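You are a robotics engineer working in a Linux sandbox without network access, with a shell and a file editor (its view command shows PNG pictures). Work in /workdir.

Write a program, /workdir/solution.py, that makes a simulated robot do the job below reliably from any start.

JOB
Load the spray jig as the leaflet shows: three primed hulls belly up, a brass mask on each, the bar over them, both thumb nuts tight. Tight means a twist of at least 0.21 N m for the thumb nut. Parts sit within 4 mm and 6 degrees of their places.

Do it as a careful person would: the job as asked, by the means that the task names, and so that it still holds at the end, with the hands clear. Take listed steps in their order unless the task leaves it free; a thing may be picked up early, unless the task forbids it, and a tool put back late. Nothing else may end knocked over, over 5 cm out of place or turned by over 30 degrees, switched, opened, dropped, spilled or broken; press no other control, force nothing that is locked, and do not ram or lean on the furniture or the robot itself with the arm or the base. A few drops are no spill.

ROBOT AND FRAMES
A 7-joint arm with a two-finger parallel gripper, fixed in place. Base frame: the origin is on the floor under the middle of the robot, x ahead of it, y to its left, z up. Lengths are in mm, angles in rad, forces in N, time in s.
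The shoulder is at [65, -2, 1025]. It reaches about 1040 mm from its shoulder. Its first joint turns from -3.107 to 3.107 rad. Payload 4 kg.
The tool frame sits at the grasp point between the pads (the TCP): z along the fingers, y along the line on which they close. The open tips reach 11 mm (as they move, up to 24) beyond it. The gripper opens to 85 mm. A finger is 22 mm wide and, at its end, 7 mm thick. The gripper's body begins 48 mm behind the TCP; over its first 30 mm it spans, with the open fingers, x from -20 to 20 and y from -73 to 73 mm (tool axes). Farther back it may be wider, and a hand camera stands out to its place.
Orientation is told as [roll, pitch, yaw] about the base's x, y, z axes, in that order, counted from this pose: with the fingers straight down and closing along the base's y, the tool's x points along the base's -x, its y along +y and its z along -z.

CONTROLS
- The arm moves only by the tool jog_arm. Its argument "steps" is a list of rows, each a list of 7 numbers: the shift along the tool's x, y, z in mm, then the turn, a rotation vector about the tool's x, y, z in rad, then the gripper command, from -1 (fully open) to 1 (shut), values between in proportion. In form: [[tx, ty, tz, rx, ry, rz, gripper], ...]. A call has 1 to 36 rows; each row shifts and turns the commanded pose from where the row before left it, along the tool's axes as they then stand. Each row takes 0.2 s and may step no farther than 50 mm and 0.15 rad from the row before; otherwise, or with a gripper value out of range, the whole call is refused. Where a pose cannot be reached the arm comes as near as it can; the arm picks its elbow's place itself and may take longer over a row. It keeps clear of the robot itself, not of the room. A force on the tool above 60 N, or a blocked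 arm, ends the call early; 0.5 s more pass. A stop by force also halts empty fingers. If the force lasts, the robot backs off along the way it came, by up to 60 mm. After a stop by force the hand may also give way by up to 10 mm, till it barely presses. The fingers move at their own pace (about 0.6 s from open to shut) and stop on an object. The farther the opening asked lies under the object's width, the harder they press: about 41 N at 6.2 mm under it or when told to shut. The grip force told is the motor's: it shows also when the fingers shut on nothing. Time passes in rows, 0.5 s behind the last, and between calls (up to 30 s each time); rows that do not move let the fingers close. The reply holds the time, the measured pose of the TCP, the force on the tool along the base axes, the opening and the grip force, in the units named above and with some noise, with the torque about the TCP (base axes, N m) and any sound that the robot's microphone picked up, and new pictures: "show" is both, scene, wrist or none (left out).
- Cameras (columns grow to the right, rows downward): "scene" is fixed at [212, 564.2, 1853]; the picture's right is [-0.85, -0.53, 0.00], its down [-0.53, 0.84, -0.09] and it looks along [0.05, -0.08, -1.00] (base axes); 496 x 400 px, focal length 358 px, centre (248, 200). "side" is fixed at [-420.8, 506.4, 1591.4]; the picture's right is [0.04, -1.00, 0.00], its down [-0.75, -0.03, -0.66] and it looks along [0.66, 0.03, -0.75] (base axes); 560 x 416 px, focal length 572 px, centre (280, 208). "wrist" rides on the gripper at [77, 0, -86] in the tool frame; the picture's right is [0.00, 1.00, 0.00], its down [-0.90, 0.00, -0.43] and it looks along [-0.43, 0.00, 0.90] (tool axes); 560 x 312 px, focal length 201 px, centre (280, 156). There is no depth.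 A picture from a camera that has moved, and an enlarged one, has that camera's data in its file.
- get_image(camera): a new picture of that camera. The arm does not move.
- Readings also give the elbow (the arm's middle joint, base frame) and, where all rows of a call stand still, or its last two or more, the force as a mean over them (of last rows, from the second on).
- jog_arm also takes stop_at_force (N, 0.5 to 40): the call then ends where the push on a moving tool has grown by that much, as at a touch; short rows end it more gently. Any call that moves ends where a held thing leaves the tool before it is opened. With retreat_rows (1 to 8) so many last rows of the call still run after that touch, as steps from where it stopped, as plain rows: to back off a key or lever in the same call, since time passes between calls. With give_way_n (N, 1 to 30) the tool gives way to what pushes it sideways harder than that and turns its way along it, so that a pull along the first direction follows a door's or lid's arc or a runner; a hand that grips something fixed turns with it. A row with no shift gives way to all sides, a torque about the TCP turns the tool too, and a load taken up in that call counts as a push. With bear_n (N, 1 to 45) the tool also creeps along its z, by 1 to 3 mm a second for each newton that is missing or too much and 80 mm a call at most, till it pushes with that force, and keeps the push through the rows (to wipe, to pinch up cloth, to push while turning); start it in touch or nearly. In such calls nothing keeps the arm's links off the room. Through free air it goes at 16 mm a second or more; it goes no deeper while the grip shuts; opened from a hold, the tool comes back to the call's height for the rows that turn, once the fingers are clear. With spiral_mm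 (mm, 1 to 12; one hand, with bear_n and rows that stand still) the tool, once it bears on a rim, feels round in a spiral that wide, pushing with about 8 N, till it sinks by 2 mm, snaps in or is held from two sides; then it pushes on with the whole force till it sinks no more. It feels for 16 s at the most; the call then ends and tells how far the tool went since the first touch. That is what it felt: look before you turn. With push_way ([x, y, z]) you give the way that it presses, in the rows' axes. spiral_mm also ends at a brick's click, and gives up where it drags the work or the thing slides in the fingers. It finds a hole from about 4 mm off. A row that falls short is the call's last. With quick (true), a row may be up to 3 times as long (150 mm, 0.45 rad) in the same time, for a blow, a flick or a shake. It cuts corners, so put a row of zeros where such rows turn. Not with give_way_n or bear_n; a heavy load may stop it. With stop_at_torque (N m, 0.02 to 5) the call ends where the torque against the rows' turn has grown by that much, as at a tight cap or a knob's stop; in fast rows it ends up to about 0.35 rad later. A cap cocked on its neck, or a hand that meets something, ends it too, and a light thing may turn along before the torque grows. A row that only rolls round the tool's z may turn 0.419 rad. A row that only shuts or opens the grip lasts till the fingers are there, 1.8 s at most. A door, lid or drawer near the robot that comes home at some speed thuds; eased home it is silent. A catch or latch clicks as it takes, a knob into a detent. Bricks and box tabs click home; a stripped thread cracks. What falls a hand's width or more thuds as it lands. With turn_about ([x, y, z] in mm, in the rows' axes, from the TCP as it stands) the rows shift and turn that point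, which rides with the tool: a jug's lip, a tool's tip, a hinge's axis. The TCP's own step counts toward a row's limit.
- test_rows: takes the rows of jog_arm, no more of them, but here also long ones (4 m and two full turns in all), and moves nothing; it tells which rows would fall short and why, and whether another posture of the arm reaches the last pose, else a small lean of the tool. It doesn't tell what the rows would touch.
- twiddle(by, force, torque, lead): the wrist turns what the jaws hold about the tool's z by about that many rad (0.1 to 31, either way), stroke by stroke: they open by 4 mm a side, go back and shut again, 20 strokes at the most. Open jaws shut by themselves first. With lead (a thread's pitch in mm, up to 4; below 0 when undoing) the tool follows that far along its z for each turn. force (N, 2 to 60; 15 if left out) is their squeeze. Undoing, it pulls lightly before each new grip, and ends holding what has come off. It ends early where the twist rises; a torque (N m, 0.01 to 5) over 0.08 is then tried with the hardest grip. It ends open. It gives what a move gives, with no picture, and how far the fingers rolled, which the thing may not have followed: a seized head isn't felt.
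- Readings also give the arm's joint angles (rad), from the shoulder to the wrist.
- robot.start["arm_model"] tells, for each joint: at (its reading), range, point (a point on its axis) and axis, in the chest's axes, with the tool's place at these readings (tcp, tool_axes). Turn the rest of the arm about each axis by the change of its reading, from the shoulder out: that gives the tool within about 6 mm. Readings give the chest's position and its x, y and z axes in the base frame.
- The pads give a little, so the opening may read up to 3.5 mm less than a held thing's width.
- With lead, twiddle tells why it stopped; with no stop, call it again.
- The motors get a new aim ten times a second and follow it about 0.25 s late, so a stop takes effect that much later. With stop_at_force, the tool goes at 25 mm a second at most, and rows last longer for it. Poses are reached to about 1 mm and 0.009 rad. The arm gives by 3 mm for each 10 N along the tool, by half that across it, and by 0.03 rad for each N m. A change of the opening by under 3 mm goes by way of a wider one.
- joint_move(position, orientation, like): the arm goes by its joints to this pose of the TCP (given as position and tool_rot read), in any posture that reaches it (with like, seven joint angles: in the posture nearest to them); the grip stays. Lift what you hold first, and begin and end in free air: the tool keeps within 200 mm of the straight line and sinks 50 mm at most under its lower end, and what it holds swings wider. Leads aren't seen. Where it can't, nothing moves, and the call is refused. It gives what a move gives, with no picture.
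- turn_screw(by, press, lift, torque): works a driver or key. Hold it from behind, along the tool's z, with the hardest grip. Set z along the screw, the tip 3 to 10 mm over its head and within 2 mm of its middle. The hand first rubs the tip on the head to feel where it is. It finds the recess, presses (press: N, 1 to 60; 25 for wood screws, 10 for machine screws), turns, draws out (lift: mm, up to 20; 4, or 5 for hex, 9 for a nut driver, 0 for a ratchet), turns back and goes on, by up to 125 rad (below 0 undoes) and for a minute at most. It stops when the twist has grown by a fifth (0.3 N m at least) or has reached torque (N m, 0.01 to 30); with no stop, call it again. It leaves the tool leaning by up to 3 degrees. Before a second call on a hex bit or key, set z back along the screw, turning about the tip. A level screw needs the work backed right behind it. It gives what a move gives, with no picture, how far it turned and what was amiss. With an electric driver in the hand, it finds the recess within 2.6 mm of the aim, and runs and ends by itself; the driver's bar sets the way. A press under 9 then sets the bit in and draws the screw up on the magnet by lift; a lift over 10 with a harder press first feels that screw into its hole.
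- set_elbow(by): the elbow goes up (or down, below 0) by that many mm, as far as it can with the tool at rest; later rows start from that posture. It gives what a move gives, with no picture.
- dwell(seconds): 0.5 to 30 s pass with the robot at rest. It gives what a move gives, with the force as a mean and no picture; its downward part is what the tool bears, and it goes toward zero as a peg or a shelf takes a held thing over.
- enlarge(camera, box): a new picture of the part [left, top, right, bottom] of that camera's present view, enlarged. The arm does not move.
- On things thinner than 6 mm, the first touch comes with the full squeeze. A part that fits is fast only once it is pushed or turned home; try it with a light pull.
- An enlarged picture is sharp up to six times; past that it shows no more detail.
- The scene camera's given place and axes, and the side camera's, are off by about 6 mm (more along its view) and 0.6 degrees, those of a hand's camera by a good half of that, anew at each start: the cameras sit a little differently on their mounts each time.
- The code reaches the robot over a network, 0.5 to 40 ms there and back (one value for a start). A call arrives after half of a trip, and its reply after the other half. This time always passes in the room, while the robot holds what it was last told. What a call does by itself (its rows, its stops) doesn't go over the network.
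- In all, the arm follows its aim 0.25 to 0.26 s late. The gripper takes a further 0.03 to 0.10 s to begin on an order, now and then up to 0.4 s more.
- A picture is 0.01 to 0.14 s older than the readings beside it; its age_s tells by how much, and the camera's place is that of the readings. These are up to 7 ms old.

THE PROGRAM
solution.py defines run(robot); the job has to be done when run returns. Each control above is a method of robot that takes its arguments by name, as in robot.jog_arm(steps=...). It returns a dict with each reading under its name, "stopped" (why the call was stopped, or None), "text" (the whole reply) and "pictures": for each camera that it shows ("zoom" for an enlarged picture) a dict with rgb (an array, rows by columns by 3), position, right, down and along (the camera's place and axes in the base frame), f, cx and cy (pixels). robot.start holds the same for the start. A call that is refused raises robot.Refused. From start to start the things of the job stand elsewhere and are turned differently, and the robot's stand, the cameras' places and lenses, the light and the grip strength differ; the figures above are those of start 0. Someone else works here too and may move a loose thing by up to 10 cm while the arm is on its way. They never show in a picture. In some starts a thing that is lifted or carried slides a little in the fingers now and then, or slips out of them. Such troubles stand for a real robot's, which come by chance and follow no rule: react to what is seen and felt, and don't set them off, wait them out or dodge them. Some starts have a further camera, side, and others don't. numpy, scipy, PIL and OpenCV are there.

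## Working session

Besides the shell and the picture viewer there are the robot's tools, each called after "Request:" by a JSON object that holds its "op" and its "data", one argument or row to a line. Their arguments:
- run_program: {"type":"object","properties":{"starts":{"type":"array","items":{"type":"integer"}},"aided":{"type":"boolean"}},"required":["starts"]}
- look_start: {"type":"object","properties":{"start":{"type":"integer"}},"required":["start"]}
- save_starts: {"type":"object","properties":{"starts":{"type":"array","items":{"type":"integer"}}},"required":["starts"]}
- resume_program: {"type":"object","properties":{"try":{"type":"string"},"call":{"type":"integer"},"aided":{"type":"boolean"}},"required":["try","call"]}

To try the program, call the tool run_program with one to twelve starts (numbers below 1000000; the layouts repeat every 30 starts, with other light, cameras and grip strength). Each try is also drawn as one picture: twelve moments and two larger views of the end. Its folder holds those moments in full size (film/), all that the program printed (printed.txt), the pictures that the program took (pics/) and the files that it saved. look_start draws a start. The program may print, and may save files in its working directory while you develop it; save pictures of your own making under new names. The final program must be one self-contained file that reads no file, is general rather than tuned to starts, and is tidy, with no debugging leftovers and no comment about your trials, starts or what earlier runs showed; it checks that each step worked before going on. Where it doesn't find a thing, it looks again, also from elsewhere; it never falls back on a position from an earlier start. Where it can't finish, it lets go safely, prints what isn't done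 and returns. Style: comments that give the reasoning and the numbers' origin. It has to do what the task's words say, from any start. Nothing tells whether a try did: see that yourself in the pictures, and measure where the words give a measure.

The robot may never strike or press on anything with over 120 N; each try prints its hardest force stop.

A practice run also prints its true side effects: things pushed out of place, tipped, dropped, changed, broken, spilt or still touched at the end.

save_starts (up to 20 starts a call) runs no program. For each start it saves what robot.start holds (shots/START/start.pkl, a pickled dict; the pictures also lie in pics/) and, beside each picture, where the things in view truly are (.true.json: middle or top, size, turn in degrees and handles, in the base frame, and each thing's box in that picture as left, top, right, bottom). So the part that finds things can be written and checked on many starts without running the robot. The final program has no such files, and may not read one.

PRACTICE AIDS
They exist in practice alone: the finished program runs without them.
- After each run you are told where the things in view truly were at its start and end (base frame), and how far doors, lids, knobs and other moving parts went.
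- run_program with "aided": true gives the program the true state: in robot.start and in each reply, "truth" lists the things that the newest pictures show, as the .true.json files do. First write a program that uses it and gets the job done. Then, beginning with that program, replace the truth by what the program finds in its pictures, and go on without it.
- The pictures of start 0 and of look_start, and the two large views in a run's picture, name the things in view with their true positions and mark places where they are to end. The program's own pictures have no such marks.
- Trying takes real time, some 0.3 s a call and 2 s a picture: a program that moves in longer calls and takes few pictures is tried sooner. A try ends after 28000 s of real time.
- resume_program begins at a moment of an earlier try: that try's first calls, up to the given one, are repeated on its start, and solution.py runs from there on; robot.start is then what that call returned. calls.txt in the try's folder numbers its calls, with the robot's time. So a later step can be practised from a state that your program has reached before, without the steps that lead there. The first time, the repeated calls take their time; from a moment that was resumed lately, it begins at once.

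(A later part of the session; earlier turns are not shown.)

```bash
cd /workdir && cat dev/c_arm.py dev/d_plan.py
```

```text
# ---------------------------------------------------------------- the arm

FULL_OPENING = 85.0


def hand_angles(frame):
    """A hand pose's yaw, as in hand_pose, and what is left of its turn (tool axes)."""
    yaw = np.arctan2(frame[0, 1], -frame[1, 1])
    return yaw, change_between(hand_pose(frame[:3, 3], yaw), frame)[3:]


class Arm:
    """Moves in base-frame poses.

    Every path begins at the measured pose, so the 1 mm by which a move may miss
    does not add up, and a repeated move takes most of it out.
    """

    def __init__(self, robot):
        self.robot = robot
        self.note(robot.start)
        self.grip = float(1 - 2 * min(self.width, FULL_OPENING) / FULL_OPENING)
        model = robot.start["arm_model"]
        joints = np.array(model["point"])
        self.shoulder = np.r_[joints[0, :2], joints[1, 2]] + robot.start["chest position"]
        self.upper_arm = np.linalg.norm(joints[3] - joints[1])
        self.forearm = np.linalg.norm(joints[5] - joints[3])
        self.hand_length = np.linalg.norm(model["tcp"] - joints[5])

    def note(self, reply):
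        self.reply = reply
        self.pose = pose(*reply["position"])
        self.pose[:3, :3] = Rotation.from_euler("xyz", reply["tool_rot"]).as_matrix() * [-1, 1, -1]
        self.width = reply["width"]
        self.joints = reply["joint angles"]
        return reply

    def bearing(self, frame):
        return np.arctan2(frame[1, 3] - self.shoulder[1], frame[0, 3] - self.shoulder[0])

    def distance(self, frame):
        return np.linalg.norm(frame[:2, 3] - self.shoulder[:2])

    def posture(self, hand):
        """With the elbow up: spare reach, the wrist's bend and the last joint's roll.

        A bend to the side counts half, and an upward one is negative.
        """
        out = hand[:3, 3] - self.hand_length * hand[:3, 2] - self.shoulder
        reach = np.linalg.norm(out)
        out /= reach
        left = unit(np.arctan2(out[1], out[0]) + np.pi / 2)
        dip = np.arccos(np.clip((self.forearm ** 2 + reach ** 2 - self.upper_arm ** 2)
                                / (2 * self.forearm * reach), -1, 1))
        forearm = out * np.cos(dip) - np.cross(out, left) * np.sin(dip)
        hinge = np.cross(forearm, hand[:3, 2])
        roll = np.arctan2(hinge @ hand[:3, 0], -hinge @ hand[:3, 1])
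        bend = np.arctan2(hinge @ left + 0.5 * np.linalg.norm(np.cross(hinge, left)), forearm @ hand[:3, 2])
        return self.upper_arm + self.forearm - reach, bend, roll

    def at_ease(self, hand):
        """Whether a pose keeps off a straight elbow, a straight wrist and the stops at 2.04 and 3.05."""
        spare, bend, roll = self.posture(hand)
        return spare > 12 and 0.2 < bend < 1.9 and abs(roll) < 2.75

    def path(self, goals, step):
        """Poses one row apart through these goals, turning the way the last joint allows."""
        poses = [self.pose]
        roll = self.joints[6]
        for goal in goals:
            start = poses[-1]
            (yaw0, lean0), (yaw1, lean1) = hand_angles(start), hand_angles(goal)
            turn, end_roll = wrap(yaw1 - yaw0), self.posture(goal)[2]
            if abs(turn) > 0.2:
                needed = end_roll - roll + wrap(self.bearing(goal) - self.bearing(start))
                turn = needed + wrap(turn - needed)
                roll = end_roll
            shift = goal[:3, 3] - start[:3, 3]
            # 0.14 rad keeps under the 0.15 that a row may turn.
            count = int(max(np.linalg.norm(shift) / step,
                            (abs(turn) + np.linalg.norm(lean1 - lean0)) / 0.14)) + 1
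            for share in np.arange(1, count + 1) / count:
                poses.append(hand_pose(start[:3, 3] + share * shift, yaw0 + share * turn)
                             @ motion(np.r_[0, 0, 0, lean0 + share * (lean1 - lean0)]))
        return poses

    def rows(self, poses):
        return [[*map(float, change_between(a, b)), self.grip] for a, b in zip(poses, poses[1:])]

    def can_follow(self, poses):
        """Ask the robot whether it reaches every pose; a long path is thinned to 36 rows."""
        picks = np.unique(np.linspace(0, len(poses) - 1, 37).round().astype(int))
        try:
            reply = self.robot.test_rows(steps=self.rows([poses[k] for k in picks]))
        except self.robot.Refused:
            return False
        return not reply.get("would fall short")

    def follow(self, poses, **options):
        """Run a path. Returns why the robot stopped, or None if it arrived."""
        poses = poses + poses[-1:] * 3  # the arm settles for 0.6 s, so that pictures are true
        for first in range(0, len(poses) - 1, 36):
            part = poses[first:first + 37]
            if self.jog(self.rows(part), **options)["stopped"]:
                return self.reply["stopped"]
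            miss = change_between(part[-1], self.pose)
            if np.linalg.norm(miss[:3]) > 12 or np.linalg.norm(miss[3:]) > 0.06:
                return "the arm fell short"
        return None

    def jog(self, rows, **options):
        return self.note(self.robot.jog_arm(steps=rows, **options))

    def move(self, goal, step=35.0, **options):
        return self.follow(self.path([goal], step), **options)

    def unfold_to(self, goal):
        """Go to a pose by the joints, ending with the elbow up; nothing moves if there is no way."""
        angles = Rotation.from_matrix(goal[:3, :3] * [-1, 1, -1]).as_euler("xyz")
        like = np.array([self.bearing(goal), 0.3, 0, 1.4, 0, 1.2, self.posture(goal)[2]])
        with suppress(self.robot.Refused):
            self.note(self.robot.joint_move(position=goal[:3, 3].tolist(), orientation=angles.tolist(),
                                            like=like.tolist()))

    def rise(self, height, step=20.0, **options):
        return self.move(raised(self.pose, height), step, **options)

    def roll(self, angle):
        """Turn clockwise, seen from above, about the tool's own axis."""
        count = int(abs(angle) / 0.3) + 1
        return self.jog([[0, 0, 0, 0, 0, float(angle / count), self.grip]] * count)

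    def open_to(self, opening):
        """Set the fingers' opening; 0 shuts them with the full squeeze."""
        self.grip = float(1 - 2 * opening / FULL_OPENING)
        self.jog([[0, 0, 0, 0, 0, 0, self.grip]])

    def downward(self):
        """The base's -z in the tool's axes."""
        return (-self.pose[2, :3]).tolist()

    def feel_round(self):
        """Bear straight down and feel for a way in, in a spiral as wide as the aim may be off."""
        self.jog([[0, 0, 0, 0, 0, 0, self.grip]] * 3, bear_n=10, spiral_mm=2.5, push_way=self.downward())
# ---------------------------------------------------------------- planning

# The leaflet's steps: each part's kind and its seat in the jig's frame. A hull
# stands on the plate around its pad, a mask's plate lies on the hull's belly, the
# bar on the masks' blocks and the posts, and a nut ends on the bar.
STEPS = ([("hull", pose(0.7, y, PLATE_TOP)) for y in PAD_YS]
         + [("mask", pose(0, y, PLATE_TOP + BELLY - 13)) for y in reversed(PAD_YS)]
         + [("bar", pose(0, 0, POST_TOP, np.pi / 2))]
         + [("nut", pose(0, y, POST_TOP + 10)) for y in STUD_YS])

# The width between the pads, and the fingertips' height over the part's foot. A
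# mask is held by its peg, since on its seat the hull's tracks flank its plate.
GRIPS = {"hull": (40.7, 3.0), "mask": (11.6, 22.5), "bar": (26.0, 2.0), "nut": (27.8, 5.0)}

# Where a tipped part can be pinched: the point, the part's axis along which the fingers
# close, and the width. None stands for any line across the round peg or knob. A hull
# is taken near an end or by the upper track, which leaves the hand room to turn it.
PINCHES = {
    "hull": [((36, 0, 7), 1, 40.7), ((-36, 0, 7), 1, 40.7), ((0, 15, 9), 2, 18.1), ((0, -15, 9), 2, 18.1)],
    "mask": [((0, 0, 34), None, 11.6), ((42, 0, 12), 1, 26.8), ((-42, 0, 12), 1, 26.8),
             ((32, 0, 13.8), 2, 1.7), ((-32, 0, 13.8), 2, 1.7), ((0, 0, 28), 2, 30.3)],
    "bar": [((0, 8, 5), 2, 10.0), ((0, -8, 5), 2, 10.0), ((0, 0, 8), 1, 26.0)],
    "nut": [((0, 0, 13), None, 27.8), ((0, 0, 9), 2, 18.0)]}

# Flat places near the middle where fingertips can bear on a part to drag it.
DRAG_POINTS = {"hull": [(0, 0, BELLY)], "mask": [(-27, 0, 14.7), (27, 0, 14.7)],
               "bar": [(-20, 0, 10), (20, 0, 10)], "nut": [(0, 0, 18)]}

TRAVEL = 75.0  # a carried part's foot over the bench; a seated nut stands 61 mm high
DRAW_BACK = 30.0  # along the fingers, from a part that was righted; more than they overlap it

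# Leaning or banking farther, the hand would bring its camera or its body down on the bench.
OUTWARD_LEANS, LEANS, BANKS = np.linspace(0, 1, 11), np.linspace(-1, 1.4, 25), np.linspace(-0.6, 0.6, 13)
ATTITUDES = np.array([hand_pose([0, 0, 0], 0, lean, bank) for lean in LEANS for bank in BANKS])


class Grasp:
    """A hand pose on a part, and what is to be done with it."""

    def __init__(self, part, hand, width, cost):
        self.part, self.hand = part, hand
        self.held = inverse(hand) @ part.frame  # the part in the tool frame
        self.width = width  # between the pads
        self.cost = cost  # how awkward it is
        self.attitude = None  # the hand's when it sets the part down, at yaw 0
        self.opening = None  # to come down with
        self.place = None  # where it is to put the part
        self.final = False  # whether that place is the part's seat
        self.taken = False  # whether the fingers have had hold of the part


class Bench:
    """What stands where, and what the hand can do among those things."""

    def __init__(self, arm, jig, leaflet):
        self.arm, self.jig, self.leaflet = arm, jig, leaflet
        self.loose, self.fitted = [], []
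        self.bumps = []  # hand poses on the way to which the fingers met something
        self.plan = Plan(jig @ pose(60), 280, 560, 2.5)
        self.bare = np.zeros(self.plan.points.shape[:2], bool)  # cells seen as bare bench

    def obstacles(self, without=None):
        parts = [part.skin() for part in self.loose + self.fitted if part is not without]
        fixed = [carry(self.jig, np.r_[JIG.skin, PADS.skin, NEIGHBOURS.skin]),
                 carry(self.leaflet, np.r_[LEAFLET.skin, WALL.skin])]
        return cKDTree(np.concatenate(fixed + parts))

    def room(self, obstacles, hand, opening):
        """The least gap between the hand and the obstacles."""
        balls = hand_balls(opening)
        return np.min(obstacles.query(carry(hand, balls[:, :3]), distance_upper_bound=150)[0] - balls[:, 3])

    def access(self, obstacles, hand, opening):
        """The least gap on the way straight down to a hand pose; minus infinity if that is ruled out."""
        balls = hand_balls(opening)
        if (np.min(carry(hand, balls[:, :3])[:, 2] - balls[:, 3]) < self.jig[2, 3] + 0.5
                or not (self.arm.at_ease(hand) and self.arm.at_ease(raised(hand, TRAVEL)))):
            return -np.inf
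        return min(self.room(obstacles, raised(hand, height), opening) for height in (0, 15, 40, TRAVEL))

    def note_bare(self, view):
        self.bare |= self.plan.draw(view, view.colour("bench")) > 0.9

    def is_on_bench(self, part):
        return part.is_level() and part.frame[2, 3] < self.jig[2, 3] + 1

    def upright_grasps(self, part):
        """Grasps for a part that stands on its foot.

        Beyond about 700 mm the hand has to lean. It leans only about the line on
        which the fingers close, so the part stays level between the pads.
        """
        width, tips = GRIPS[part.kind]
        if part.kind in ("hull", "bar"):
            yaws, shifts = (0, np.pi), (0, -12, 12, -22, 22)
        else:
            yaws, shifts = self.arm.bearing(part.frame) - heading(part.frame) + np.arange(-20, 21) * 0.13, (0,)
        # To keep off what it lies on, the tips may stay higher, as long as they overlap it by 4 mm.
        lifts = [lift for lift in ((0,) if self.is_on_bench(part) else (0, 4, 7, 10))
                 if tips + lift + 4 <= part.shape.size[2]]
        for yaw, shift, lean, lift in itertools.product(yaws, shifts, OUTWARD_LEANS, lifts):
            # A finger is 22 mm wide, so a lean brings one corner of its tip down.
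            tip = [shift, 0, tips + lift + 11 * np.sin(lean)] + 5 * np.sin(lean) * unit(yaw)
            cost = 10 * lean + 0.06 * abs(shift) + 0.3 * lift
            if part.kind == "mask":  # held crosswise, it shows both its ends to the camera
                cost += 3 * np.cos(yaw) ** 2
            grasp = Grasp(part, part.frame @ hand_pose(tip, yaw, lean) @ pose(z=-tip_reach(width)), width, cost)
            grasp.attitude = hand_pose([0, 0, 0], 0, lean)
            yield grasp

    def tipped_grasps(self, part):
        """Grasps for a part that has tipped over, each with the attitude that rights it best.

        A part that is let go most of the way up settles on its foot; else it is taken again.
        """
        axis, ups = part.frame[:3, 2], ATTITUDES[:, 2, :3]
        across = np.arctan2(axis[1], axis[0]) + np.pi / 2 + np.arange(6 if axis[2] < -0.97 else 1) * np.pi / 6
        for point, along, width in PINCHES[part.kind]:
            balls = hand_balls(width + 16)
            lowest = np.min(ups @ balls[:, :3].T - balls[:, 3], axis=1)
            lines = [unit(angle) for angle in across] if along is None else [part.frame[:3, along]]
            for line, sign, lean, depth in itertools.product(lines, (1, -1), LEANS, (7, 4, 1, -3, -7)):
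                x, y, z = sign * line
                if abs(z) > 0.75 or (depth < 0 and along != 2):  # only flat faces are held by the tips' ends
                    continue
                hand = hand_pose(carry(part.frame, point), np.arctan2(x, -y), lean, -np.arcsin(z))
                grasp = Grasp(part, hand @ pose(z=depth - tip_reach(width)), width, 3 * abs(lean) - depth)
                feet = np.min(ups @ carry(grasp.held, part.shape.corners).T, axis=1)
                left = np.arccos(np.clip(ups @ grasp.held[:3, 2], -1, 1))
                costs = 15 * np.maximum(left - 0.2, 0) + 5 * np.arccos(-ups[:, 2]) ** 2 + 100 * (lowest < feet + 3)
                grasp.attitude = ATTITUDES[costs.argmin()]
                grasp.cost += costs.min()
                yield grasp

    def grasps(self, part, obstacles, brushing=False):
        """The ways to take hold of a part that keep clear of other things, easiest first.

        With `brushing`, the fingers open less and may graze their neighbours on the way down.
        """
        own, found = cKDTree(part.skin()), []
        plays, least_gap = ((7, 4), -1.5) if brushing else ((16, 7), 2.0)
        for grasp in self.tipped_grasps(part) if part.is_tipped() else self.upright_grasps(part):
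            bumps = sum(np.abs(bump - grasp.hand)[:3].dot([30, 30, 30, 1]).max() < 10 for bump in self.bumps)
            options = []
            for play in plays:
                gap = self.access(obstacles, grasp.hand, grasp.width + play)
                if gap > least_gap and self.room(own, grasp.hand, grasp.width + play) > 0:
                    options.append((0.2 * (16 - play) + 0.3 * max(0, 10 - gap), grasp.width + play))
                if gap > 10 or gap == -np.inf:
                    break
            if options:
                tightness, grasp.opening = min(options)
                grasp.cost += tightness + 0.2 * self.arm.posture(grasp.hand)[2] ** 2 + 5 * bumps
                found.append(grasp)
        return sorted(found, key=lambda grasp: grasp.cost)

    def to_seat(self, grasps, seat, obstacles):
        """The easiest of these grasps that can also put the part on its seat, or None."""
        for grasp in grasps:
            kind = grasp.part.kind
            # A nut is screwed on about the tool's axis, so it has to be held straight.
            if not grasp.part.is_level() or np.pi - tilt(grasp.hand) > (0.01 if kind == "nut" else 0.25):
                continue
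            turns = {"hull": [0], "nut": np.arange(12) * np.pi / 6}.get(kind, [0, np.pi])
            hands = [seat @ pose(yaw=turn) @ inverse(grasp.held) for turn in turns]
            # A nut comes with the wrist wound back, for a long first turn.
            roll = 2.1 if kind == "nut" else 0.0
            for hand in sorted(hands, key=lambda hand: abs(self.arm.posture(hand)[2] - roll)):
                if self.access(obstacles, hand, grasp.width + 8) > 1:
                    grasp.place, grasp.final = hand @ grasp.held, True
                    return grasp
        return None

    def to_rest(self, grasps, obstacles):
        """A grasp that moves its part to bare bench where it is easier to take, or None."""
        room = cv2.distanceTransform(self.bare.astype(np.uint8), cv2.DIST_L2, 5) * self.plan.cell
        wide = room[::8, ::8] > 25
        spots = [(pose(*spot), clear) for spot, clear in zip(self.plan.points[::8, ::8][wide], room[::8, ::8][wide])]
        for grasp in grasps[:4] + grasps[4::len(grasps) // 6 + 1]:
            part, options = grasp.part, []
            rest = grasp.attitude @ grasp.held  # then brought to stand on the origin
            rest[:3, 3] -= np.r_[carry(rest, part.shape.middle)[:2], carry(rest, part.shape.corners)[:, 2].min()]
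            for (spot, clear), turn in itertools.product(spots, (0, -0.4, 0.4, -0.8, 0.8, -1.3, 1.3, -1.8, 1.8)):
                distance = self.arm.distance(spot)
                # A hull's nose that points at the robot asks for a roll that the wrist lacks.
                nose_in = part.kind == "hull" and abs(wrap(turn + heading(rest))) > 2.6
                if 420 < distance < max(self.arm.distance(part.frame) - 40, 660) and not nose_in:
                    # Best is a short way, little turning, and a hull's length to the bench's edge.
                    cost = max(distance - 660, 0) + 0.2 * apart(spot, part.frame) + 30 * abs(turn) + max(60 - clear, 0)
                    options.append((cost, spot @ pose(yaw=self.arm.bearing(spot) + turn) @ rest))
            # What is let go aslant needs room to settle, and the fingers room to draw back from under it.
            spread = np.ptp(carry(rest, part.shape.corners)[:, 2]) / 4 if tilt(rest) > 0.3 else 0
            backs = (0, DRAW_BACK) if part.is_tipped() else (0,)
            for _, place in sorted(options, key=lambda option: option[0]):
                points, hand = carry(place, part.shape.skin[::8]), place @ inverse(grasp.held)
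                if (self.plan.read(room, points).min() > 12 + spread and obstacles.query(points)[0].min() > 22 + spread
                        and all(self.access(obstacles, hand @ pose(z=-back), grasp.opening) > 5 for back in backs)):
                    grasp.place = place
                    return grasp
        return None

    def choose(self, parts, seat, brushing=False):
        """The best next move for one of these parts: to the seat if that can be done."""
        obstacles = {part: self.obstacles(part) for part in parts}
        plain = {part: self.grasps(part, obstacles[part], brushing) for part in parts}
        moves = [self.to_seat(plain[part], seat, obstacles[part]) for part in parts]
        if not any(moves):
            moves = [self.to_rest(plain[part], obstacles[part]) for part in parts]
        return min(filter(None, moves), key=lambda grasp: grasp.cost + apart(grasp.part.frame, seat) / 200,
                   default=None)

    def drag(self, part):
        """(part, first hand pose, shift) for shut fingertips that slide a part to where it can be taken, or None."""
        skin, obstacles, bearing = part.skin(), self.obstacles(part), self.arm.bearing(part.frame)
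        if skin[:, 2].min() > self.jig[2, 3] + 3:  # it would take along what it lies on
            return None
        own, points, spots = cKDTree(skin), skin[::4], carry(part.frame, DRAG_POINTS[part.kind])
        if not part.is_level():  # what leans on something is drawn away by its ridge
            spots = [skin[np.argmax(skin[:, 2] - 0.3 * np.linalg.norm((skin - spot)[:, :2], axis=1))] for spot in spots]
        flat = pose(*part.frame[:2, 3], self.jig[2, 3], heading(part.frame))
        hands = []
        turns = sorted(np.arange(-10, 11) * 0.15, key=abs)
        for lean, turn, spot in itertools.product(OUTWARD_LEANS, turns, spots):
            corner = 11 * (np.cos(lean) * unit(bearing + turn) + [0, 0, np.sin(lean)]) if lean else 0
            hand = hand_pose(spot + corner, bearing + turn, lean) @ pose(z=-tip_reach(0))
            if self.access(obstacles, hand, 0) > 3 and self.room(own, raised(hand, 5), 0) > 0:
                hands.append(hand)
        least = min(obstacles.query(points)[0].min() - 1, 8.0)
        for length, way in itertools.product((25, 60, 100, 150, 200), sorted(np.arange(-7, 9) * np.pi / 8, key=abs)):
            shift = -length * unit(bearing + way)
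            swept = np.concatenate([points + share * shift for share in np.linspace(0, 1, length // 10 + 2)])
            # The part itself hides the bench up to about 20 mm around it.
            unseen = swept[self.plan.read(self.bare, swept) == 0]
            if obstacles.query(swept)[0].min() < least or (own.query(unseen)[0] > 20).any():
                continue
            hand = next((hand for hand in hands if self.access(obstacles, pose(*shift) @ hand, 0) > 3), None)
            # It may turn a little on the way, and should be within reach all the same.
            ends = [pose(*shift) @ flat @ pose(yaw=turn) for turn in (0, -length / 500, length / 500)]
            if hand is not None and all(self.grasps(Part(part.kind, end), obstacles) for end in ends):
                return part, hand, shift
        return None

    def routes(self, goal, opening, grasp=None):
        """Clear paths to a hand pose: straight, by the lane in front of the leaflet, or higher up."""
        obstacles = self.obstacles(grasp and grasp.part)

        def in_lane(hand):
            back = max(0.0, carry(inverse(self.jig), hand[:3, 3])[0] - 20)
            return pose(*(-back * self.jig[:3, 0])) @ hand

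        def gap(hand):
            load = obstacles.query(carry(hand @ grasp.held, grasp.part.shape.skin[::4]))[0] if grasp else []
            return min([*load, self.room(obstacles, hand, opening)])

        start = self.arm.pose
        least = min(10.0, gap(start) - 1, gap(goal) - 1)
        lane = [in_lane(start), in_lane(goal)]
        for vias in ([], lane[:1], lane[1:], lane, [raised(via, 40) for via in lane]):
            if all(gap(hand) > least for hand in self.arm.path(vias + [goal], 15.0)):
                yield vias + [goal]

    def viewpoints(self, point, distance, turn, lean):
        """Hand poses, as near this turn and lean as may be, whose camera sees a point from this far."""
        # The open part of the picture is centred 10 degrees off the tool's z.
        offset = np.array([77, 0, -86]) + distance * np.array([-np.sin(0.17), 0, np.cos(0.17)])
        obstacles = self.obstacles()
        for more_turn, more_lean in sorted(itertools.product((0, -0.5, 0.5, -1, 1), np.arange(-2, 5) * 0.15),
                                           key=lambda more: abs(more[0]) + 2 * abs(more[1])):
            hand = hand_pose(point, heading(self.jig) + turn + more_turn, lean + more_lean) @ pose(*-offset)
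            if self.arm.at_ease(hand) and self.room(obstacles, hand, FULL_OPENING) > 25:
                yield hand
```

```bash
cd /workdir && sed -n 1,300p dev/e_job.py
```

```text
# ---------------------------------------------------------------- the job

USUAL_BENCH_HEIGHT = 740.0  # only where the first fit begins; a touch then measures it

# How far over its seat a part first can meet something: the pad's top, the hull's
# belly, the pegs' tops and the stud's top.
ENTRY = {"hull": 5.0, "mask": 13.0, "bar": 23.0, "nut": STUD_TOP - POST_TOP - 10}

# Where a seated part is touched to learn its height: a hull's track, a mask's peg,
# the bar between two pegs, a nut's top.
TOPS = {"hull": (0, 17, 18.1), "mask": (0, 0, 43.3), "bar": (33, 0, 10), "nut": (0, 0, 18)}

# From this far a picture takes in one side of the bench; the spots (jig's frame) cover it all.
WIDE_VIEW = 380.0
SURVEY = ((10, -300), (10, 300), (200, 320), (200, -320), (-40, 0))

TIGHT = 0.21  # N m, from the job


class Job:
    def __init__(self, robot):
        self.robot, self.arm = robot, Arm(robot)
        self.wrist = Camera()
        self.first_view = View(robot.start["pictures"]["wrist"], self.wrist)
        self.lens = inverse(self.arm.pose) @ self.first_view.given  # the camera in the tool frame
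        self.jig = self.bench = None
        self.grasp = None  # the grasp that the fingers are shut in
        self.misses = 0  # close looks in a row that did not find their part

    # ------------------------------------------------------------ looking

    def look(self, at=None, margin=12.0):
        """A wrist picture, enlarged around the points `at` if they are given."""
        hand = (self.arm.pose, self.arm.width)
        if at is not None:
            whole = self.first_view
            whole.given = self.arm.pose @ self.lens
            pixels = whole.project(at)
            size = np.array(whole.rgb.shape[1::-1], float)
            border = margin * whole.scale(np.mean(at, axis=0))
            low, high = np.clip([pixels.min(0) - border, pixels.max(0) + border], 0, size)
            # Past six times an enlargement shows nothing new.
            half = size / 2 * max(np.max((high - low) / size), 1 / 5.5)
            if half[0] < 0.45 * size[0]:
                middle = np.clip((low + high) / 2, half, size - half)
                window = [int(round(v)) for v in np.r_[middle - half, middle + half]]
                return View(self.robot.enlarge(camera="wrist", box=window)["pictures"]["zoom"], self.wrist, hand)
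        return View(self.robot.get_image(camera="wrist")["pictures"]["wrist"], self.wrist, hand)

    def over_jig(self, x, y, z, yaw=0.0, lean=0.0):
        return hand_pose(carry(self.jig, [x, y, z]), heading(self.jig) + yaw, lean)

    def find_jig(self):
        """Find the jig roughly; where the arm hides it, swing the hand aside and look again."""
        pictures = self.robot.start["pictures"]
        for bearing in (0.6, 0.0, 1.2, -0.6, 1.8, None):
            for name in ("side", "scene", "wrist"):
                if name in pictures:
                    camera = Camera()
                    camera.balance(pictures[name]["rgb"])
                    found = spot_jig(View(pictures[name], camera), USUAL_BENCH_HEIGHT)
                    if found and found[0] > 0.6:
                        self.jig = found[1]
                        return
            if bearing is not None:
                self.swing_to(self.lookout(bearing))
                pictures = {name: self.robot.get_image(camera=name)["pictures"][name] for name in pictures}
        raise Stuck("the jig was not found")

    def lookout(self, bearing):
        """A hand pose near the robot and 100 mm higher than the leaflet, looking outward."""
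        x, y, _ = self.arm.shoulder + 420 * unit(bearing)
        return hand_pose([x, y, USUAL_BENCH_HEIGHT + LEAFLET.size[2] + 100], bearing, 0.3)

    def swing_to(self, goal):
        """Move high over the bench, around the robot rather than through it."""
        arm, end = self.arm, self.arm.bearing(goal)
        for _ in range(3):
            # With the first joint near 1.7, the posture that rows choose can jam the shoulder on the body.
            if arm.joints[0] > 1.5:
                arm.unfold_to(self.lookout(end))
            start = arm.bearing(arm.pose)
            vias = [self.lookout((start + end) / 2)] if abs(end - start) > 0.8 else []
            stopped = arm.follow(arm.path(vias + [goal], 35.0))
            if not stopped:
                return
            arm.move(pose(*(60 * unit(arm.bearing(arm.pose)))) @ arm.pose, 15)
        raise Trouble(stopped)

    def overview(self):
        """A wrist picture from high above that shows the jig and the leaflet's foot."""
        for x, z in ((-60, 300), (-20, 340), (-100, 260)):
            self.swing_to(self.over_jig(x, 0, z, 0, 0.3))
            picture = self.robot.get_image(camera="wrist")["pictures"]["wrist"]
            self.wrist.balance(picture["rgb"])
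            view = View(picture, self.wrist, (self.arm.pose, self.arm.width))
            found = spot_jig(view, USUAL_BENCH_HEIGHT)
            if found:
                self.jig = fit([view], JIG, found[1], reaches=(12, 6, 3, 2))[0]
                if spot_leaflet(view, self.jig)[0] > 0.5:
                    return view
        raise Stuck("the hand's camera did not find the jig and its leaflet")

    def calibrate(self):
        """Find the jig, the bench's height and the wrist camera's mount, each to a fraction of a mm."""
        self.arm.open_to(FULL_OPENING)
        overview = self.overview()
        # Seen from three sides, a shift of the camera can't pass for a shift of the jig.
        views = []
        for place in ((0, -60, 85, -1.7), (-25, 0, 125, 0), (0, 60, 85, 1.7), (-30, 0, 80, 0)):
            self.go(self.over_jig(*place))
            views.append(self.look(carry(self.jig, JIG.solids[0])))
        self.jig = fit(views, JIG, self.jig, ON_A_LEVEL, (10, 5, 2.5, 1), calibrate=True)[0]
        # Nor can pictures tell a low bench from a high camera, so the middle pad is touched.
        self.jig = raised(self.jig, self.touch(carry(self.jig, [0, 0, PAD_TOP]), 25))
        self.jig, agreement = fit(views, JIG, self.jig, ON_A_LEVEL, (4, 2, 1, 1, 1), calibrate=True)
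        if agreement < 0.7:
            raise Stuck("the jig's outline does not match its pictures")
        leaflet = spot_leaflet(overview, self.jig)[1]
        dbg("jig", pp(self.jig), round(agreement, 2), (self.wrist.mount * [1, 1, 1, 1000, 1000, 1000]).round(1))
        dbg("leaflet", pp(inverse(self.jig) @ leaflet))
        self.bench = Bench(self.arm, self.jig, leaflet)
        self.take_stock(overview)

    def take_stock(self, view):
        """Bring the list of loose parts and the map of bare bench up to date from a wide view."""
        bench = self.bench
        view.hide([carry(bench.leaflet, LEAFLET.solids[0])] + [s for part in bench.fitted for s in part.solids()])
        bench.note_bare(view)
        bench.loose = [part for part in bench.loose if not is_gone(view, part)]
        for new in find_parts(view, bench.plan):
            rivals = [part for part in bench.loose if part.overlaps(new)]
            # From one view, a part that leans or lies on others can pass for one on the bench.
            if all(bench.is_on_bench(part) and new.sureness > part.sureness - 0.1 for part in rivals):
                if rivals and rivals[0].frame[:3, 0] @ new.frame[:3, 0] < 0:  # keep a hull's nose
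                    new.frame = new.frame @ pose(yaw=np.pi)
                bench.loose = [part for part in bench.loose if part not in rivals] + [new]
        dbg("stock", " ".join(p.kind[0] + err(p.kind, p.frame) for p in bench.loose))

    def face(self, point, distance, turn=0.0, lean=0.2):
        """Bring the camera to bear on a point. Returns whether a way to do so was found."""
        self.arm.open_to(FULL_OPENING)
        hands = self.bench.viewpoints(point, distance, turn, lean)
        return any(self.try_travel(hand) for hand in itertools.islice(hands, 3))

    def glance(self, point, turn=0.0):
        if self.face(point, WIDE_VIEW, turn):
            self.take_stock(self.look())

    def search(self, kind, near, fell_there):
        """Find a part that may have tipped over or come down on other things. Returns whether it did."""
        bench = self.bench
        known = bench.loose + bench.fitted
        spots = [near] if fell_there else []
        if self.face(near, WIDE_VIEW):
            view = self.look()
            view.hide([carry(bench.leaflet, LEAFLET.solids[0])])
            bench.note_bare(view)
            spots = spot_stray(view, kind, known, bench.plan, near) + spots
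        for spot in spots:
            # Three views some 40 degrees apart give its height and its attitude.
            reach = SHAPES[kind].size[0] / 2 + 25
            views = [self.look(spot + box(-reach, reach, -reach, reach, 0, 60), 0)
                     for turn, lean in ((-1.0, 0.6), (0, 0), (1.0, 0.6))
                     if self.face(spot + [0, 0, 20], 230, turn, lean)]
            LOG.setdefault("held", []).append((len(LOG["r"].calls), len(views), kind, spot, self.wrist.mount.copy(), [(p.kind, p.frame) for p in known]))
            part = find_fallen(views, kind, known, spot, self.jig) if len(views) > 1 else None
            dbg("search", kind, len(views), (spot - near).round(), part and (pp(inverse(self.jig) @ part.frame), round(part.sureness, 2), off(kind, part.frame)))
            if part:
                # The fit scatters by up to 1.5 mm in height and 0.12 rad in tilt.
                x, y, z = part.frame[:3, 3]
                on_bench = z < spot[2] + 2.5
                if tilt(part.frame) < 0.15 and (on_bench or kind == "nut"):
                    part.frame = pose(x, y, spot[2] if on_bench else z, heading(part.frame))
                part.sureness = 1.0
                bench.loose.append(part)
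                return True
        return False

    def survey(self, turn=0.0):
        """Look over the bench until every part that is still needed has been seen."""
        needed = Counter(kind for kind, _ in STEPS[len(self.bench.fitted):])
        for x, y in SURVEY:
            self.glance(carry(self.jig, [x, y, 0]), turn=turn * np.sign(y))
            if y > 0 and not needed - Counter(part.kind for part in self.bench.loose):
                return

    def close_up(self, part, frame, margin=12.0):
        """An enlarged picture of a part at a pose, without the parts that it would blend into."""
        view = self.look(carry(frame, part.shape.corners), margin)
        view.hide([solid for other in self.bench.loose + self.bench.fitted
                   if other is not part and other.shape.tone == part.shape.tone for solid in other.solids()])
        return view

    def measure(self, part):
        """Measure a loose part from close above. Returns whether it is still about there."""
        view = self.look(carry(part.frame, part.shape.corners), 18)
        is_round = part.kind == "nut" and abs(part.frame[2, 2]) > 0.97
        shape = FALLEN_SHAPES[part.kind] if part.is_tipped() else part.shape
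        frame, agreement = fit([view], shape, part.frame, (0, 1) if is_round else ON_A_LEVEL, (10, 5, 2.5, 1, 1))
        if part.kind == "hull" and not part.is_tipped() and nose_evidence(view, frame) < 0:
            frame, agreement = fit([view], HULL, frame @ pose(yaw=np.pi), reaches=(2, 1, 1))
        dbg("measure", part.kind, err(part.kind, frame), round(agreement, 2), round(nose_evidence(view, frame), 2) if part.kind == "hull" else "")
        least = 0.75 if part.kind == "bar" else 0.5  # a bar's long sides match wherever its ends are
        if likeness(view, part.kind, frame, agreement, shown=0.25) < least:  # a finger may hide one end
            return False
        part.frame, part.sureness = frame, 1.0
        return True

    def see_held(self, grasp):
        """Measure how a part lies in the fingers."""
        part, expected = grasp.part, self.arm.pose @ grasp.held
        view = self.close_up(part, expected)
        x, y, z = self.arm.pose[:3, :3].T
        ways = np.array([[*x, 0, 0, 0], [*y, 0, 0, 0], [*z, 0, 0, 0], [0, 0, 0, *y], [0, 0, 0, *expected[:3, 2]]]).T
        slid, slid_agreement = fit([view], part.shape, expected, ways, (6, 3, 1.5, 1, 1))
        frame, agreement = fit([view], part.shape, expected, ON_A_LEVEL, (4, 2, 1, 1))
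        dbg("held", fmt(change_between(expected, frame)), round(agreement, 2), fmt(change_between(expected, slid)), round(slid_agreement, 2), "true", off(part.kind, expected), "w", self.arm.width)
        if slid_agreement > agreement + 0.2:
            frame, agreement = slid, slid_agreement
        if agreement < 0.5:
            raise Trouble(f"the {part.kind} does not lie in the fingers as it should")
        if part.kind == "nut":
            frame = frame @ pose(yaw=heading(expected) - heading(frame))
        grasp.held = inverse(self.arm.pose) @ frame

    # ------------------------------------------------------------ moving

    def run_path(self, path, **options):
        stopped = self.arm.follow(path, **options)
        if stopped:
            raise Trouble(stopped)

    def go(self, goal, step=35.0):
        self.run_path(self.arm.path([goal], step))

    def try_travel(self, goal):
        """Go to a pose by the first route that is clear and in reach. Returns whether there was one."""
        for goals in self.bench.routes(goal, self.arm.width, self.grasp):
            path = self.arm.path(goals, 25.0 if self.grasp else 35.0)
            if self.arm.can_follow(path):
                self.run_path(path)
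                return True
            dbg("cannot follow", len(goals))
        return False

    def travel(self, goal):
        if not self.try_travel(goal):
            raise Trouble("there is no clear way for the hand")

    def right_wrist(self):
        """A strong lean can flip the wrist, which upsets the reckoning of its roll; flip it back up high."""
        arm = self.arm
        if arm.joints[5] < 0:
            lookout = self.lookout(arm.bearing(arm.pose))
            arm.move(pose(*(lookout - arm.pose)[:3, 3]) @ arm.pose)
            arm.unfold_to(lookout)
            dbg("UNFLIP", arm.joints)

    def touch(self, point, doubt=8.0):
        """Feel with the shut fingertips how far a surface lies above the point where it should be."""
        arm = self.arm
        hand = hand_pose(point, hand_angles(arm.pose)[0]) @ pose(z=-tip_reach(0))
        arm.open_to(0)
        self.go(raised(hand, doubt + 4), 12)
        arm.move(raised(hand, -doubt), 2, stop_at_force=3)
        height = arm.pose[2, 3] - hand[2, 3] + 0.5  # the arm gives by so much under the touch
        dbg("  touch", round(height, 1))
        self.go(raised(hand, 55), 12)
        arm.open_to(FULL_OPENING)
        return height

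    # ------------------------------------------------------------ handling

    def hover(self, part, hand, opening):
        """Bring the hand over a pose at a part. Returns the part's shift, or None if it is far."""
        before, above = part.frame, raised(hand, TRAVEL)
        # Wide open, the fingers hide less of the part.
        wide = self.bench.room(self.bench.obstacles(part), above, FULL_OPENING) > 15
        self.arm.open_to(FULL_OPENING if wide else opening)
        self.travel(above)
        self.misses = 0 if self.measure(part) else self.misses + 1
        if self.misses:  # once, it was probably moved; twice, it may not be lying flat
            self.trace_lost(part, before, self.misses > 1 or not self.bench.is_on_bench(part))
            return None
        if apart(before, part.frame) > 8 or abs(wrap(heading(part.frame) - heading(before))) > 0.1:
            return None
        self.arm.open_to(opening)
        return part.frame @ inverse(before)

    def drag(self, part, hand, shift):
        """Slide a part along the bench; under 6 N the fingertips hold it better than the bench does."""
        arm = self.arm
        moved = self.hover(part, hand, 0)
        if moved is not None:
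            self.go(raised(moved @ hand, 15), 10)
            arm.move(raised(moved @ hand, -5), 2, stop_at_force=3)
            arm.move(pose(*shift) @ arm.pose, 6, bear_n=6, push_way=arm.downward())
            dbg("dragged", arm.reply["stopped"], arm.reply["ft_force"])
            arm.rise(TRAVEL)
```

```bash
cd /workdir && sed -n '301,$p' dev/e_job.py; cat dev/final.py dev/build.sh
```

```text
            self.trace_lost(part, pose(*shift) @ part.frame, not part.is_level())

    def approach(self, kind, seat):
        """Bring the hand over a part that is to be moved next. Returns the grasp, freshly measured."""
        bench, surveys = self.bench, 0
        for _ in range(12):
            self.right_wrist()
            parts = [part for part in bench.loose if part.kind == kind]
            # A part that has fallen comes first, as it may block the seat.
            parts = [part for part in parts if not bench.is_on_bench(part)] or parts
            grasp = bench.choose(parts, seat)
            drag = None if grasp else next(filter(None, map(bench.drag, parts)), None)
            if surveys == 2 and not (grasp or drag):  # a last resort; the fingers stop at a light touch
                grasp = bench.choose(parts, seat, brushing=True)
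            if grasp:
                dbg("plan", grasp.part.kind, f"D{self.arm.distance(grasp.part.frame):.0f} lean {np.pi - tilt(grasp.hand):.1f}/{np.pi - tilt(grasp.attitude):.1f} left {tilt(grasp.attitude @ grasp.held):.1f} w{grasp.width} cost {grasp.cost:.1f}", grasp.final)
                shift = self.hover(grasp.part, grasp.hand, grasp.opening)
                if shift is not None:
                    grasp.hand = shift @ grasp.hand
                    return grasp
            elif drag:
                dbg("DRAG", kind, f"D{self.arm.distance(drag[0].frame):.0f} lean {np.pi - tilt(drag[1]):.1f}", drag[2].round())
                self.drag(*drag)
            elif surveys < 2:
                self.survey(turn=0.7 * surveys)
                surveys += 1
            elif parts or not any(self.search(kind, carry(self.jig, [x, y, 0]), False) for x, y in SURVEY):
                break
        raise Stuck(f"the {kind} is out of the hand's reach" if parts else f"no further {kind} was found")

    def take(self, grasp):
        arm, part = self.arm, grasp.part
        for height in (12, 0):
            if arm.move(raised(grasp.hand, height), 5, stop_at_force=6):
                self.bench.bumps.append(grasp.hand)
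                raise Trouble(f"the fingers met something beside the {part.kind}")
        arm.open_to(0)
        if abs(arm.width - grasp.width) > 4:
            raise Trouble(f"the fingers shut to {arm.width:.0f} mm, which is not the {part.kind}")
        grasp.taken = True
        if part.is_level():
            # Closing may have shifted and turned the part, but it still stands on the same level.
            closed = arm.pose @ grasp.held
            grasp.held = inverse(arm.pose) @ pose(*closed[:2, 3], part.frame[2, 3], heading(closed))
            self.see_held(grasp)
        self.grasp = grasp

    def align(self, grasp, place):
        """Steer a held part to a pose in free air, until its corners are within 0.6 mm sideways."""
        corners = grasp.part.shape.corners
        for _ in range(4):
            self.arm.move(place @ inverse(grasp.held), 3, stop_at_force=4)
            if np.abs(carry(self.arm.pose @ grasp.held, corners) - carry(place, corners))[:, :2].max() < 0.6:
                break

    def lower(self, grasp, place, entry=None):
        """Carry a held part to a place and bring it down till it bears.

        With `entry`, the height at which it can first meet its seat, it is measured
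        in the fingers and aimed just above that.
        """
        arm, part = self.arm, grasp.part

        def at_travel_height(frame):
            foot = carry(frame, part.shape.corners)[:, 2].min()
            return raised(frame, max(self.jig[2, 3] + TRAVEL - foot, 10)) @ inverse(grasp.held)

        self.go(at_travel_height(arm.pose @ grasp.held), 10)
        self.travel(at_travel_height(place))
        self.go(raised(place, (entry or 5) + 12) @ inverse(grasp.held), 10)
        if entry:
            self.see_held(grasp)
            self.align(grasp, raised(place, entry + 3))
        arm.move(raised(place, -8) @ inverse(grasp.held), 2, stop_at_force=4)
        dbg("  down", fmt(change_between(place, arm.pose @ grasp.held)), str(arm.reply["stopped"])[:30])
        if not self.is_holding():
            raise Trouble(f"the {part.kind} left the fingers")

    def is_holding(self):
        """The pads give by up to 3.5 mm; shut on nothing, they read under 0.5 mm."""
        return self.grasp is not None and self.arm.width > max(self.grasp.width - 4, 0.7)

    def insert(self, grasp):
        """Put a held part on its seat; the height at which it bears tells whether it went in."""
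        arm, kind = self.arm, grasp.part.kind

        def height():
            return (arm.pose @ grasp.held)[2, 3] - grasp.place[2, 3]

        for _ in range(2):
            self.lower(grasp, grasp.place, ENTRY[kind])
            if height() <= 2:
                return
            arm.feel_round()
            dbg("  felt", fmt(change_between(grasp.place, arm.pose @ grasp.held)), str(arm.reply["stopped"])[:50])
            if height() <= 2:  # the spiral may have carried it along its seat
                arm.move(raised(grasp.place, height() + 1) @ inverse(grasp.held), 1, stop_at_force=8)
                dbg("  back", fmt(change_between(grasp.place, arm.pose @ grasp.held)), str(arm.reply["stopped"])[:50])
                return
        raise Trouble(f"the {kind} does not go onto its seat")

    def has_caught(self):
        """Whether a held nut withstands a light pull; a free one comes up by 4 mm or more."""
        level = self.arm.pose[2, 3]
        self.arm.rise(6, 1, stop_at_force=9)
        dbg("  pulled", self.arm.reply["ft_force"], round(self.arm.pose[2, 3] - level, 1))
        return self.arm.pose[2, 3] - level < 1.5

    def start_thread(self, grasp):
        """Press a nut on its stud and give it a long first turn."""
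        arm, axis = self.arm, pose(*grasp.place[:3, 3])
        if apart(grasp.part.frame, axis) < 3 and self.has_caught():  # left there by an earlier attempt
            return
        for _ in range(3):
            self.lower(grasp, grasp.place, ENTRY["nut"])
            turns = np.arange(0, min(arm.joints[6] + 2.6, 4.6), 0.14)
            arm.follow([axis @ pose(yaw=-turn) @ inverse(axis) @ arm.pose for turn in turns], bear_n=4)
            dbg("first turn", round(turns[-1], 1), arm.reply["stopped"], arm.reply["ft_force"], fmt(change_between(grasp.place, arm.pose @ grasp.held)))
            if self.has_caught():
                return
            dbg("NOT CAUGHT")
        raise Trouble("the nut does not catch on its stud")

    def screw_on(self, grasp):
        self.start_thread(grasp)
        self.grasp = None
        # About 7 mm of a 1.25 mm thread are left, and a call turns some 16 rad.
        for _ in range(5):
            if self.arm.note(self.robot.twiddle(by=20, force=15, torque=0.3, lead=1.25))["stopped"]:
                break
        if not any(self.tighten(grasp.place) > TIGHT for _ in range(3)):
            raise Trouble(f"a nut does not hold {TIGHT} N m")

    def tighten(self, place):
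        """Turn a nut on with the full squeeze. Returns the twist that it held.

        The torque reading scatters by 0.1 N m while the fingers grip, so twiddle may
        stop too soon; here only means of eight readings count. The turn ends at 0.38 N m,
        four times their scatter above what is asked. A weak grip slips over the knob's
        corners at about 0.3 N m instead, and is given two of its ten sides to get there.
        """
        arm, width = self.arm, GRIPS["nut"][0]
        arm.open_to(width + 10)
        arm.roll(arm.joints[6] - 0.7)  # the last joint runs down while tightening
        self.go(hand_pose(carry(place, [0, 0, 4 + tip_reach(width)]), hand_angles(arm.pose)[0]), 3)
        arm.open_to(0)
        if abs(arm.width - width) > 4:
            raise Trouble("the nut is not on its stud")
        torques, most = [], 0.0
        while most < 0.38 and len(torques) < 65:
            torques.append(arm.roll(0.02)["torque"][2])
            most = max(most, sum(torques[-8:]) / 8)
        dbg("   twist", round(most, 2), len(torques), "grip", arm.reply["grip_force"], arm.width)
        return most

    def let_go(self, grasp):
        self.grasp = None
        self.arm.open_to(min(max(self.arm.width, grasp.width) + 8, FULL_OPENING))
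        if grasp.part.is_tipped():
            self.arm.move(self.arm.pose @ pose(z=-DRAW_BACK), 4, stop_at_force=6)
        self.arm.rise(TRAVEL, 10)

    def put_down(self, grasp, place):
        part = grasp.part
        self.lower(grasp, place)
        self.let_go(grasp)
        if part.is_tipped() or tilt(place) > 0.01:  # it may have settled in any way
            self.trace_lost(part, place, True)
        else:
            part.frame = place

    def trace_lost(self, part, last_seen, fell):
        """Look for a part that is no longer where it was known to be."""
        spot = np.r_[carry(last_seen, part.shape.middle)[:2], self.jig[2, 3]]
        if part in self.bench.loose:
            self.bench.loose.remove(part)
        self.right_wrist()
        if not (fell and self.search(part.kind, spot, True)):
            self.glance(spot)

    def confirm(self, part, seat):
        """Look at, and touch, a part that was left on its seat."""
        view = self.look(carry(seat, part.shape.corners))
        frame = fit([view], part.shape, seat, ON_A_LEVEL, (4, 2, 1, 1))[0]
        dbg("  put", fmt(change_between(seat, frame)), "true", off(part.kind, seat))
        turn = 0.0 if part.kind == "nut" else wrap(heading(frame) - heading(seat))
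        # These limits are inside the job's 4 mm and 6 degrees by as much as the measuring may err.
        if (is_gone(view, Part(part.kind, seat)) or apart(frame, seat) > 3 or abs(turn) > np.radians(4.5)
                or abs(self.touch(carry(seat, TOPS[part.kind]))) > 2):
            raise Trouble(f"the {part.kind} does not sit on its seat")
        part.frame = frame

    def recover(self, grasp):
        """After a mishap, put back what is still held, or look where it has got to."""
        part = grasp.part
        if self.is_holding():
            self.put_down(grasp, part.frame)
        else:
            last_seen = self.arm.pose @ grasp.held
            self.let_go(grasp)
            self.trace_lost(part, last_seen, grasp.taken or not self.bench.is_on_bench(part))

    def next_seat(self):
        fitted = self.bench.fitted
        kind, seat = STEPS[len(fitted)]
        seat = self.jig @ seat
        if kind == "mask":
            # It has less play between the tracks (0.7 mm) than the hull has on its pad.
            hull = min(fitted, key=lambda part: apart(part.frame, seat))
            change = change_between(seat, hull.frame)
            seat = seat @ pose(y=change[1], yaw=change[5])
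        return kind, seat

    def load_next(self):
        """Do the next of the leaflet's steps."""
        kind, seat = self.next_seat()
        grasp, reason = None, "it was only moved about"
        for _ in range(14):
            try:
                if grasp:
                    self.recover(grasp)
                    grasp = None
                grasp = self.approach(kind, seat)
                self.take(grasp)
                if not grasp.final:
                    self.put_down(grasp, grasp.place)
                    grasp = None
                    continue
                if kind == "nut":
                    self.screw_on(grasp)
                else:
                    self.insert(grasp)
                self.let_go(grasp)
                self.confirm(grasp.part, grasp.place)
                self.bench.loose.remove(grasp.part)
                self.bench.fitted.append(grasp.part)
                return
            except Trouble as trouble:
                dbg("TROUBLE", str(trouble)[:60], self.arm.width, pp(inverse(self.jig) @ self.arm.pose))
                reason = trouble
                if not grasp:
                    self.withdraw()
        raise Stuck(f"the {kind} could not be brought to its seat ({reason})")

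    def withdraw(self):
        """Set down whatever is held, and take the hand well clear."""
        arm = self.arm
        if self.grasp:
            arm.rise(-2 * TRAVEL, 5, stop_at_force=4)
            self.let_go(self.grasp)
        if self.bench:
            self.travel(self.over_jig(-80, 0, 220))


def run(robot):
    job = Job(robot)
    try:
        job.find_jig()
        job.calibrate()
        job.survey()
        while len(job.bench.fitted) < len(STEPS):
            job.load_next()
        print("The jig is loaded and both nuts are tight.")
    except (Trouble, Stuck, robot.Refused) as reason:
        left = Counter(kind for kind, _ in STEPS[len(job.bench.fitted) if job.bench else 0:])
        print(f"Not done: {reason}. Still to fit: {dict(left)}.")
    try:
        job.withdraw()
    except (Trouble, robot.Refused) as reason:
        print(f"The hand could not withdraw: {reason}.")
import re,ast,builtins
text=''
for f in ('a_geom','b_vision','c_arm','d_plan','e_job'):
    t=''.join(l for l in open(f'/workdir/dev/{f}.py') if not re.match(r'\s*(dbg\(|LOG\.)',l))
    text+=t.strip('\n')+'\n\n\n'
text=text.rstrip('\n')+'\n'
tree=ast.parse(text)
open('/workdir/solution.py','w').write(text)
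# crude lint: unused names, undefined names, long lines
loads={n.id for n in ast.walk(tree) if isinstance(n,ast.Name) and isinstance(n.ctx,ast.Load)}
attrs={n.attr for n in ast.walk(tree) if isinstance(n,ast.Attribute) and isinstance(n.ctx,ast.Load)}
stores={n.id for n in ast.walk(tree) if isinstance(n,ast.Name) and isinstance(n.ctx,ast.Store)}
defs={n.name for n in ast.walk(tree) if isinstance(n,(ast.FunctionDef,ast.ClassDef))}
imps={(a.asname or a.name) for n in ast.walk(tree) if isinstance(n,(ast.Import,ast.ImportFrom)) for a in n.names}
args={a.arg for n in ast.walk(tree) if isinstance(n,ast.arguments) for a in n.args+n.kwonlyargs+([n.vararg] if n.vararg else [])+([n.kwarg] if n.kwarg else [])}
exc={n.name for n in ast.walk(tree) if isinstance(n,ast.ExceptHandler)}
print('unused',sorted((stores|defs|imps)-loads-attrs-{'_','__init__','run'}))
print('undefined',sorted(loads-stores-defs-imps-args-exc-set(dir(builtins))))
print('unused attrs',sorted({n.attr for n in ast.walk(tree) if isinstance(n,ast.Attribute) and isinstance(n.ctx,ast.Store)}-attrs))
for f in ast.walk(tree):
    if isinstance(f,ast.FunctionDef):
        l={n.id for n in ast.walk(f) if isinstance(n,ast.Name) and isinstance(n.ctx,ast.Load)}
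        s={n.id for n in ast.walk(f) if isinstance(n,ast.Name) and isinstance(n.ctx,ast.Store)}|{a.arg for a in f.args.args}
        if s-l-{'_','self'}: print('in',f.name,s-l-{'_','self'})
lines=text.split('\n'); print(len(lines),'lines; long:',[(i+1,len(l)) for i,l in enumerate(lines) if len(l)>120])
cd /workdir
if [ "$1" = final ]; then cat dev/a_geom.py dev/b_vision.py dev/c_arm.py dev/d_plan.py dev/e_job.py > solution.py
else cat dev/a_geom.py dev/b_vision.py dev/c_arm.py dev/d_plan.py dev/e_job.py $1 dev/z_dev.py > solution.py; fi
python3 -c "import ast;ast.parse(open('solution.py').read())"
```

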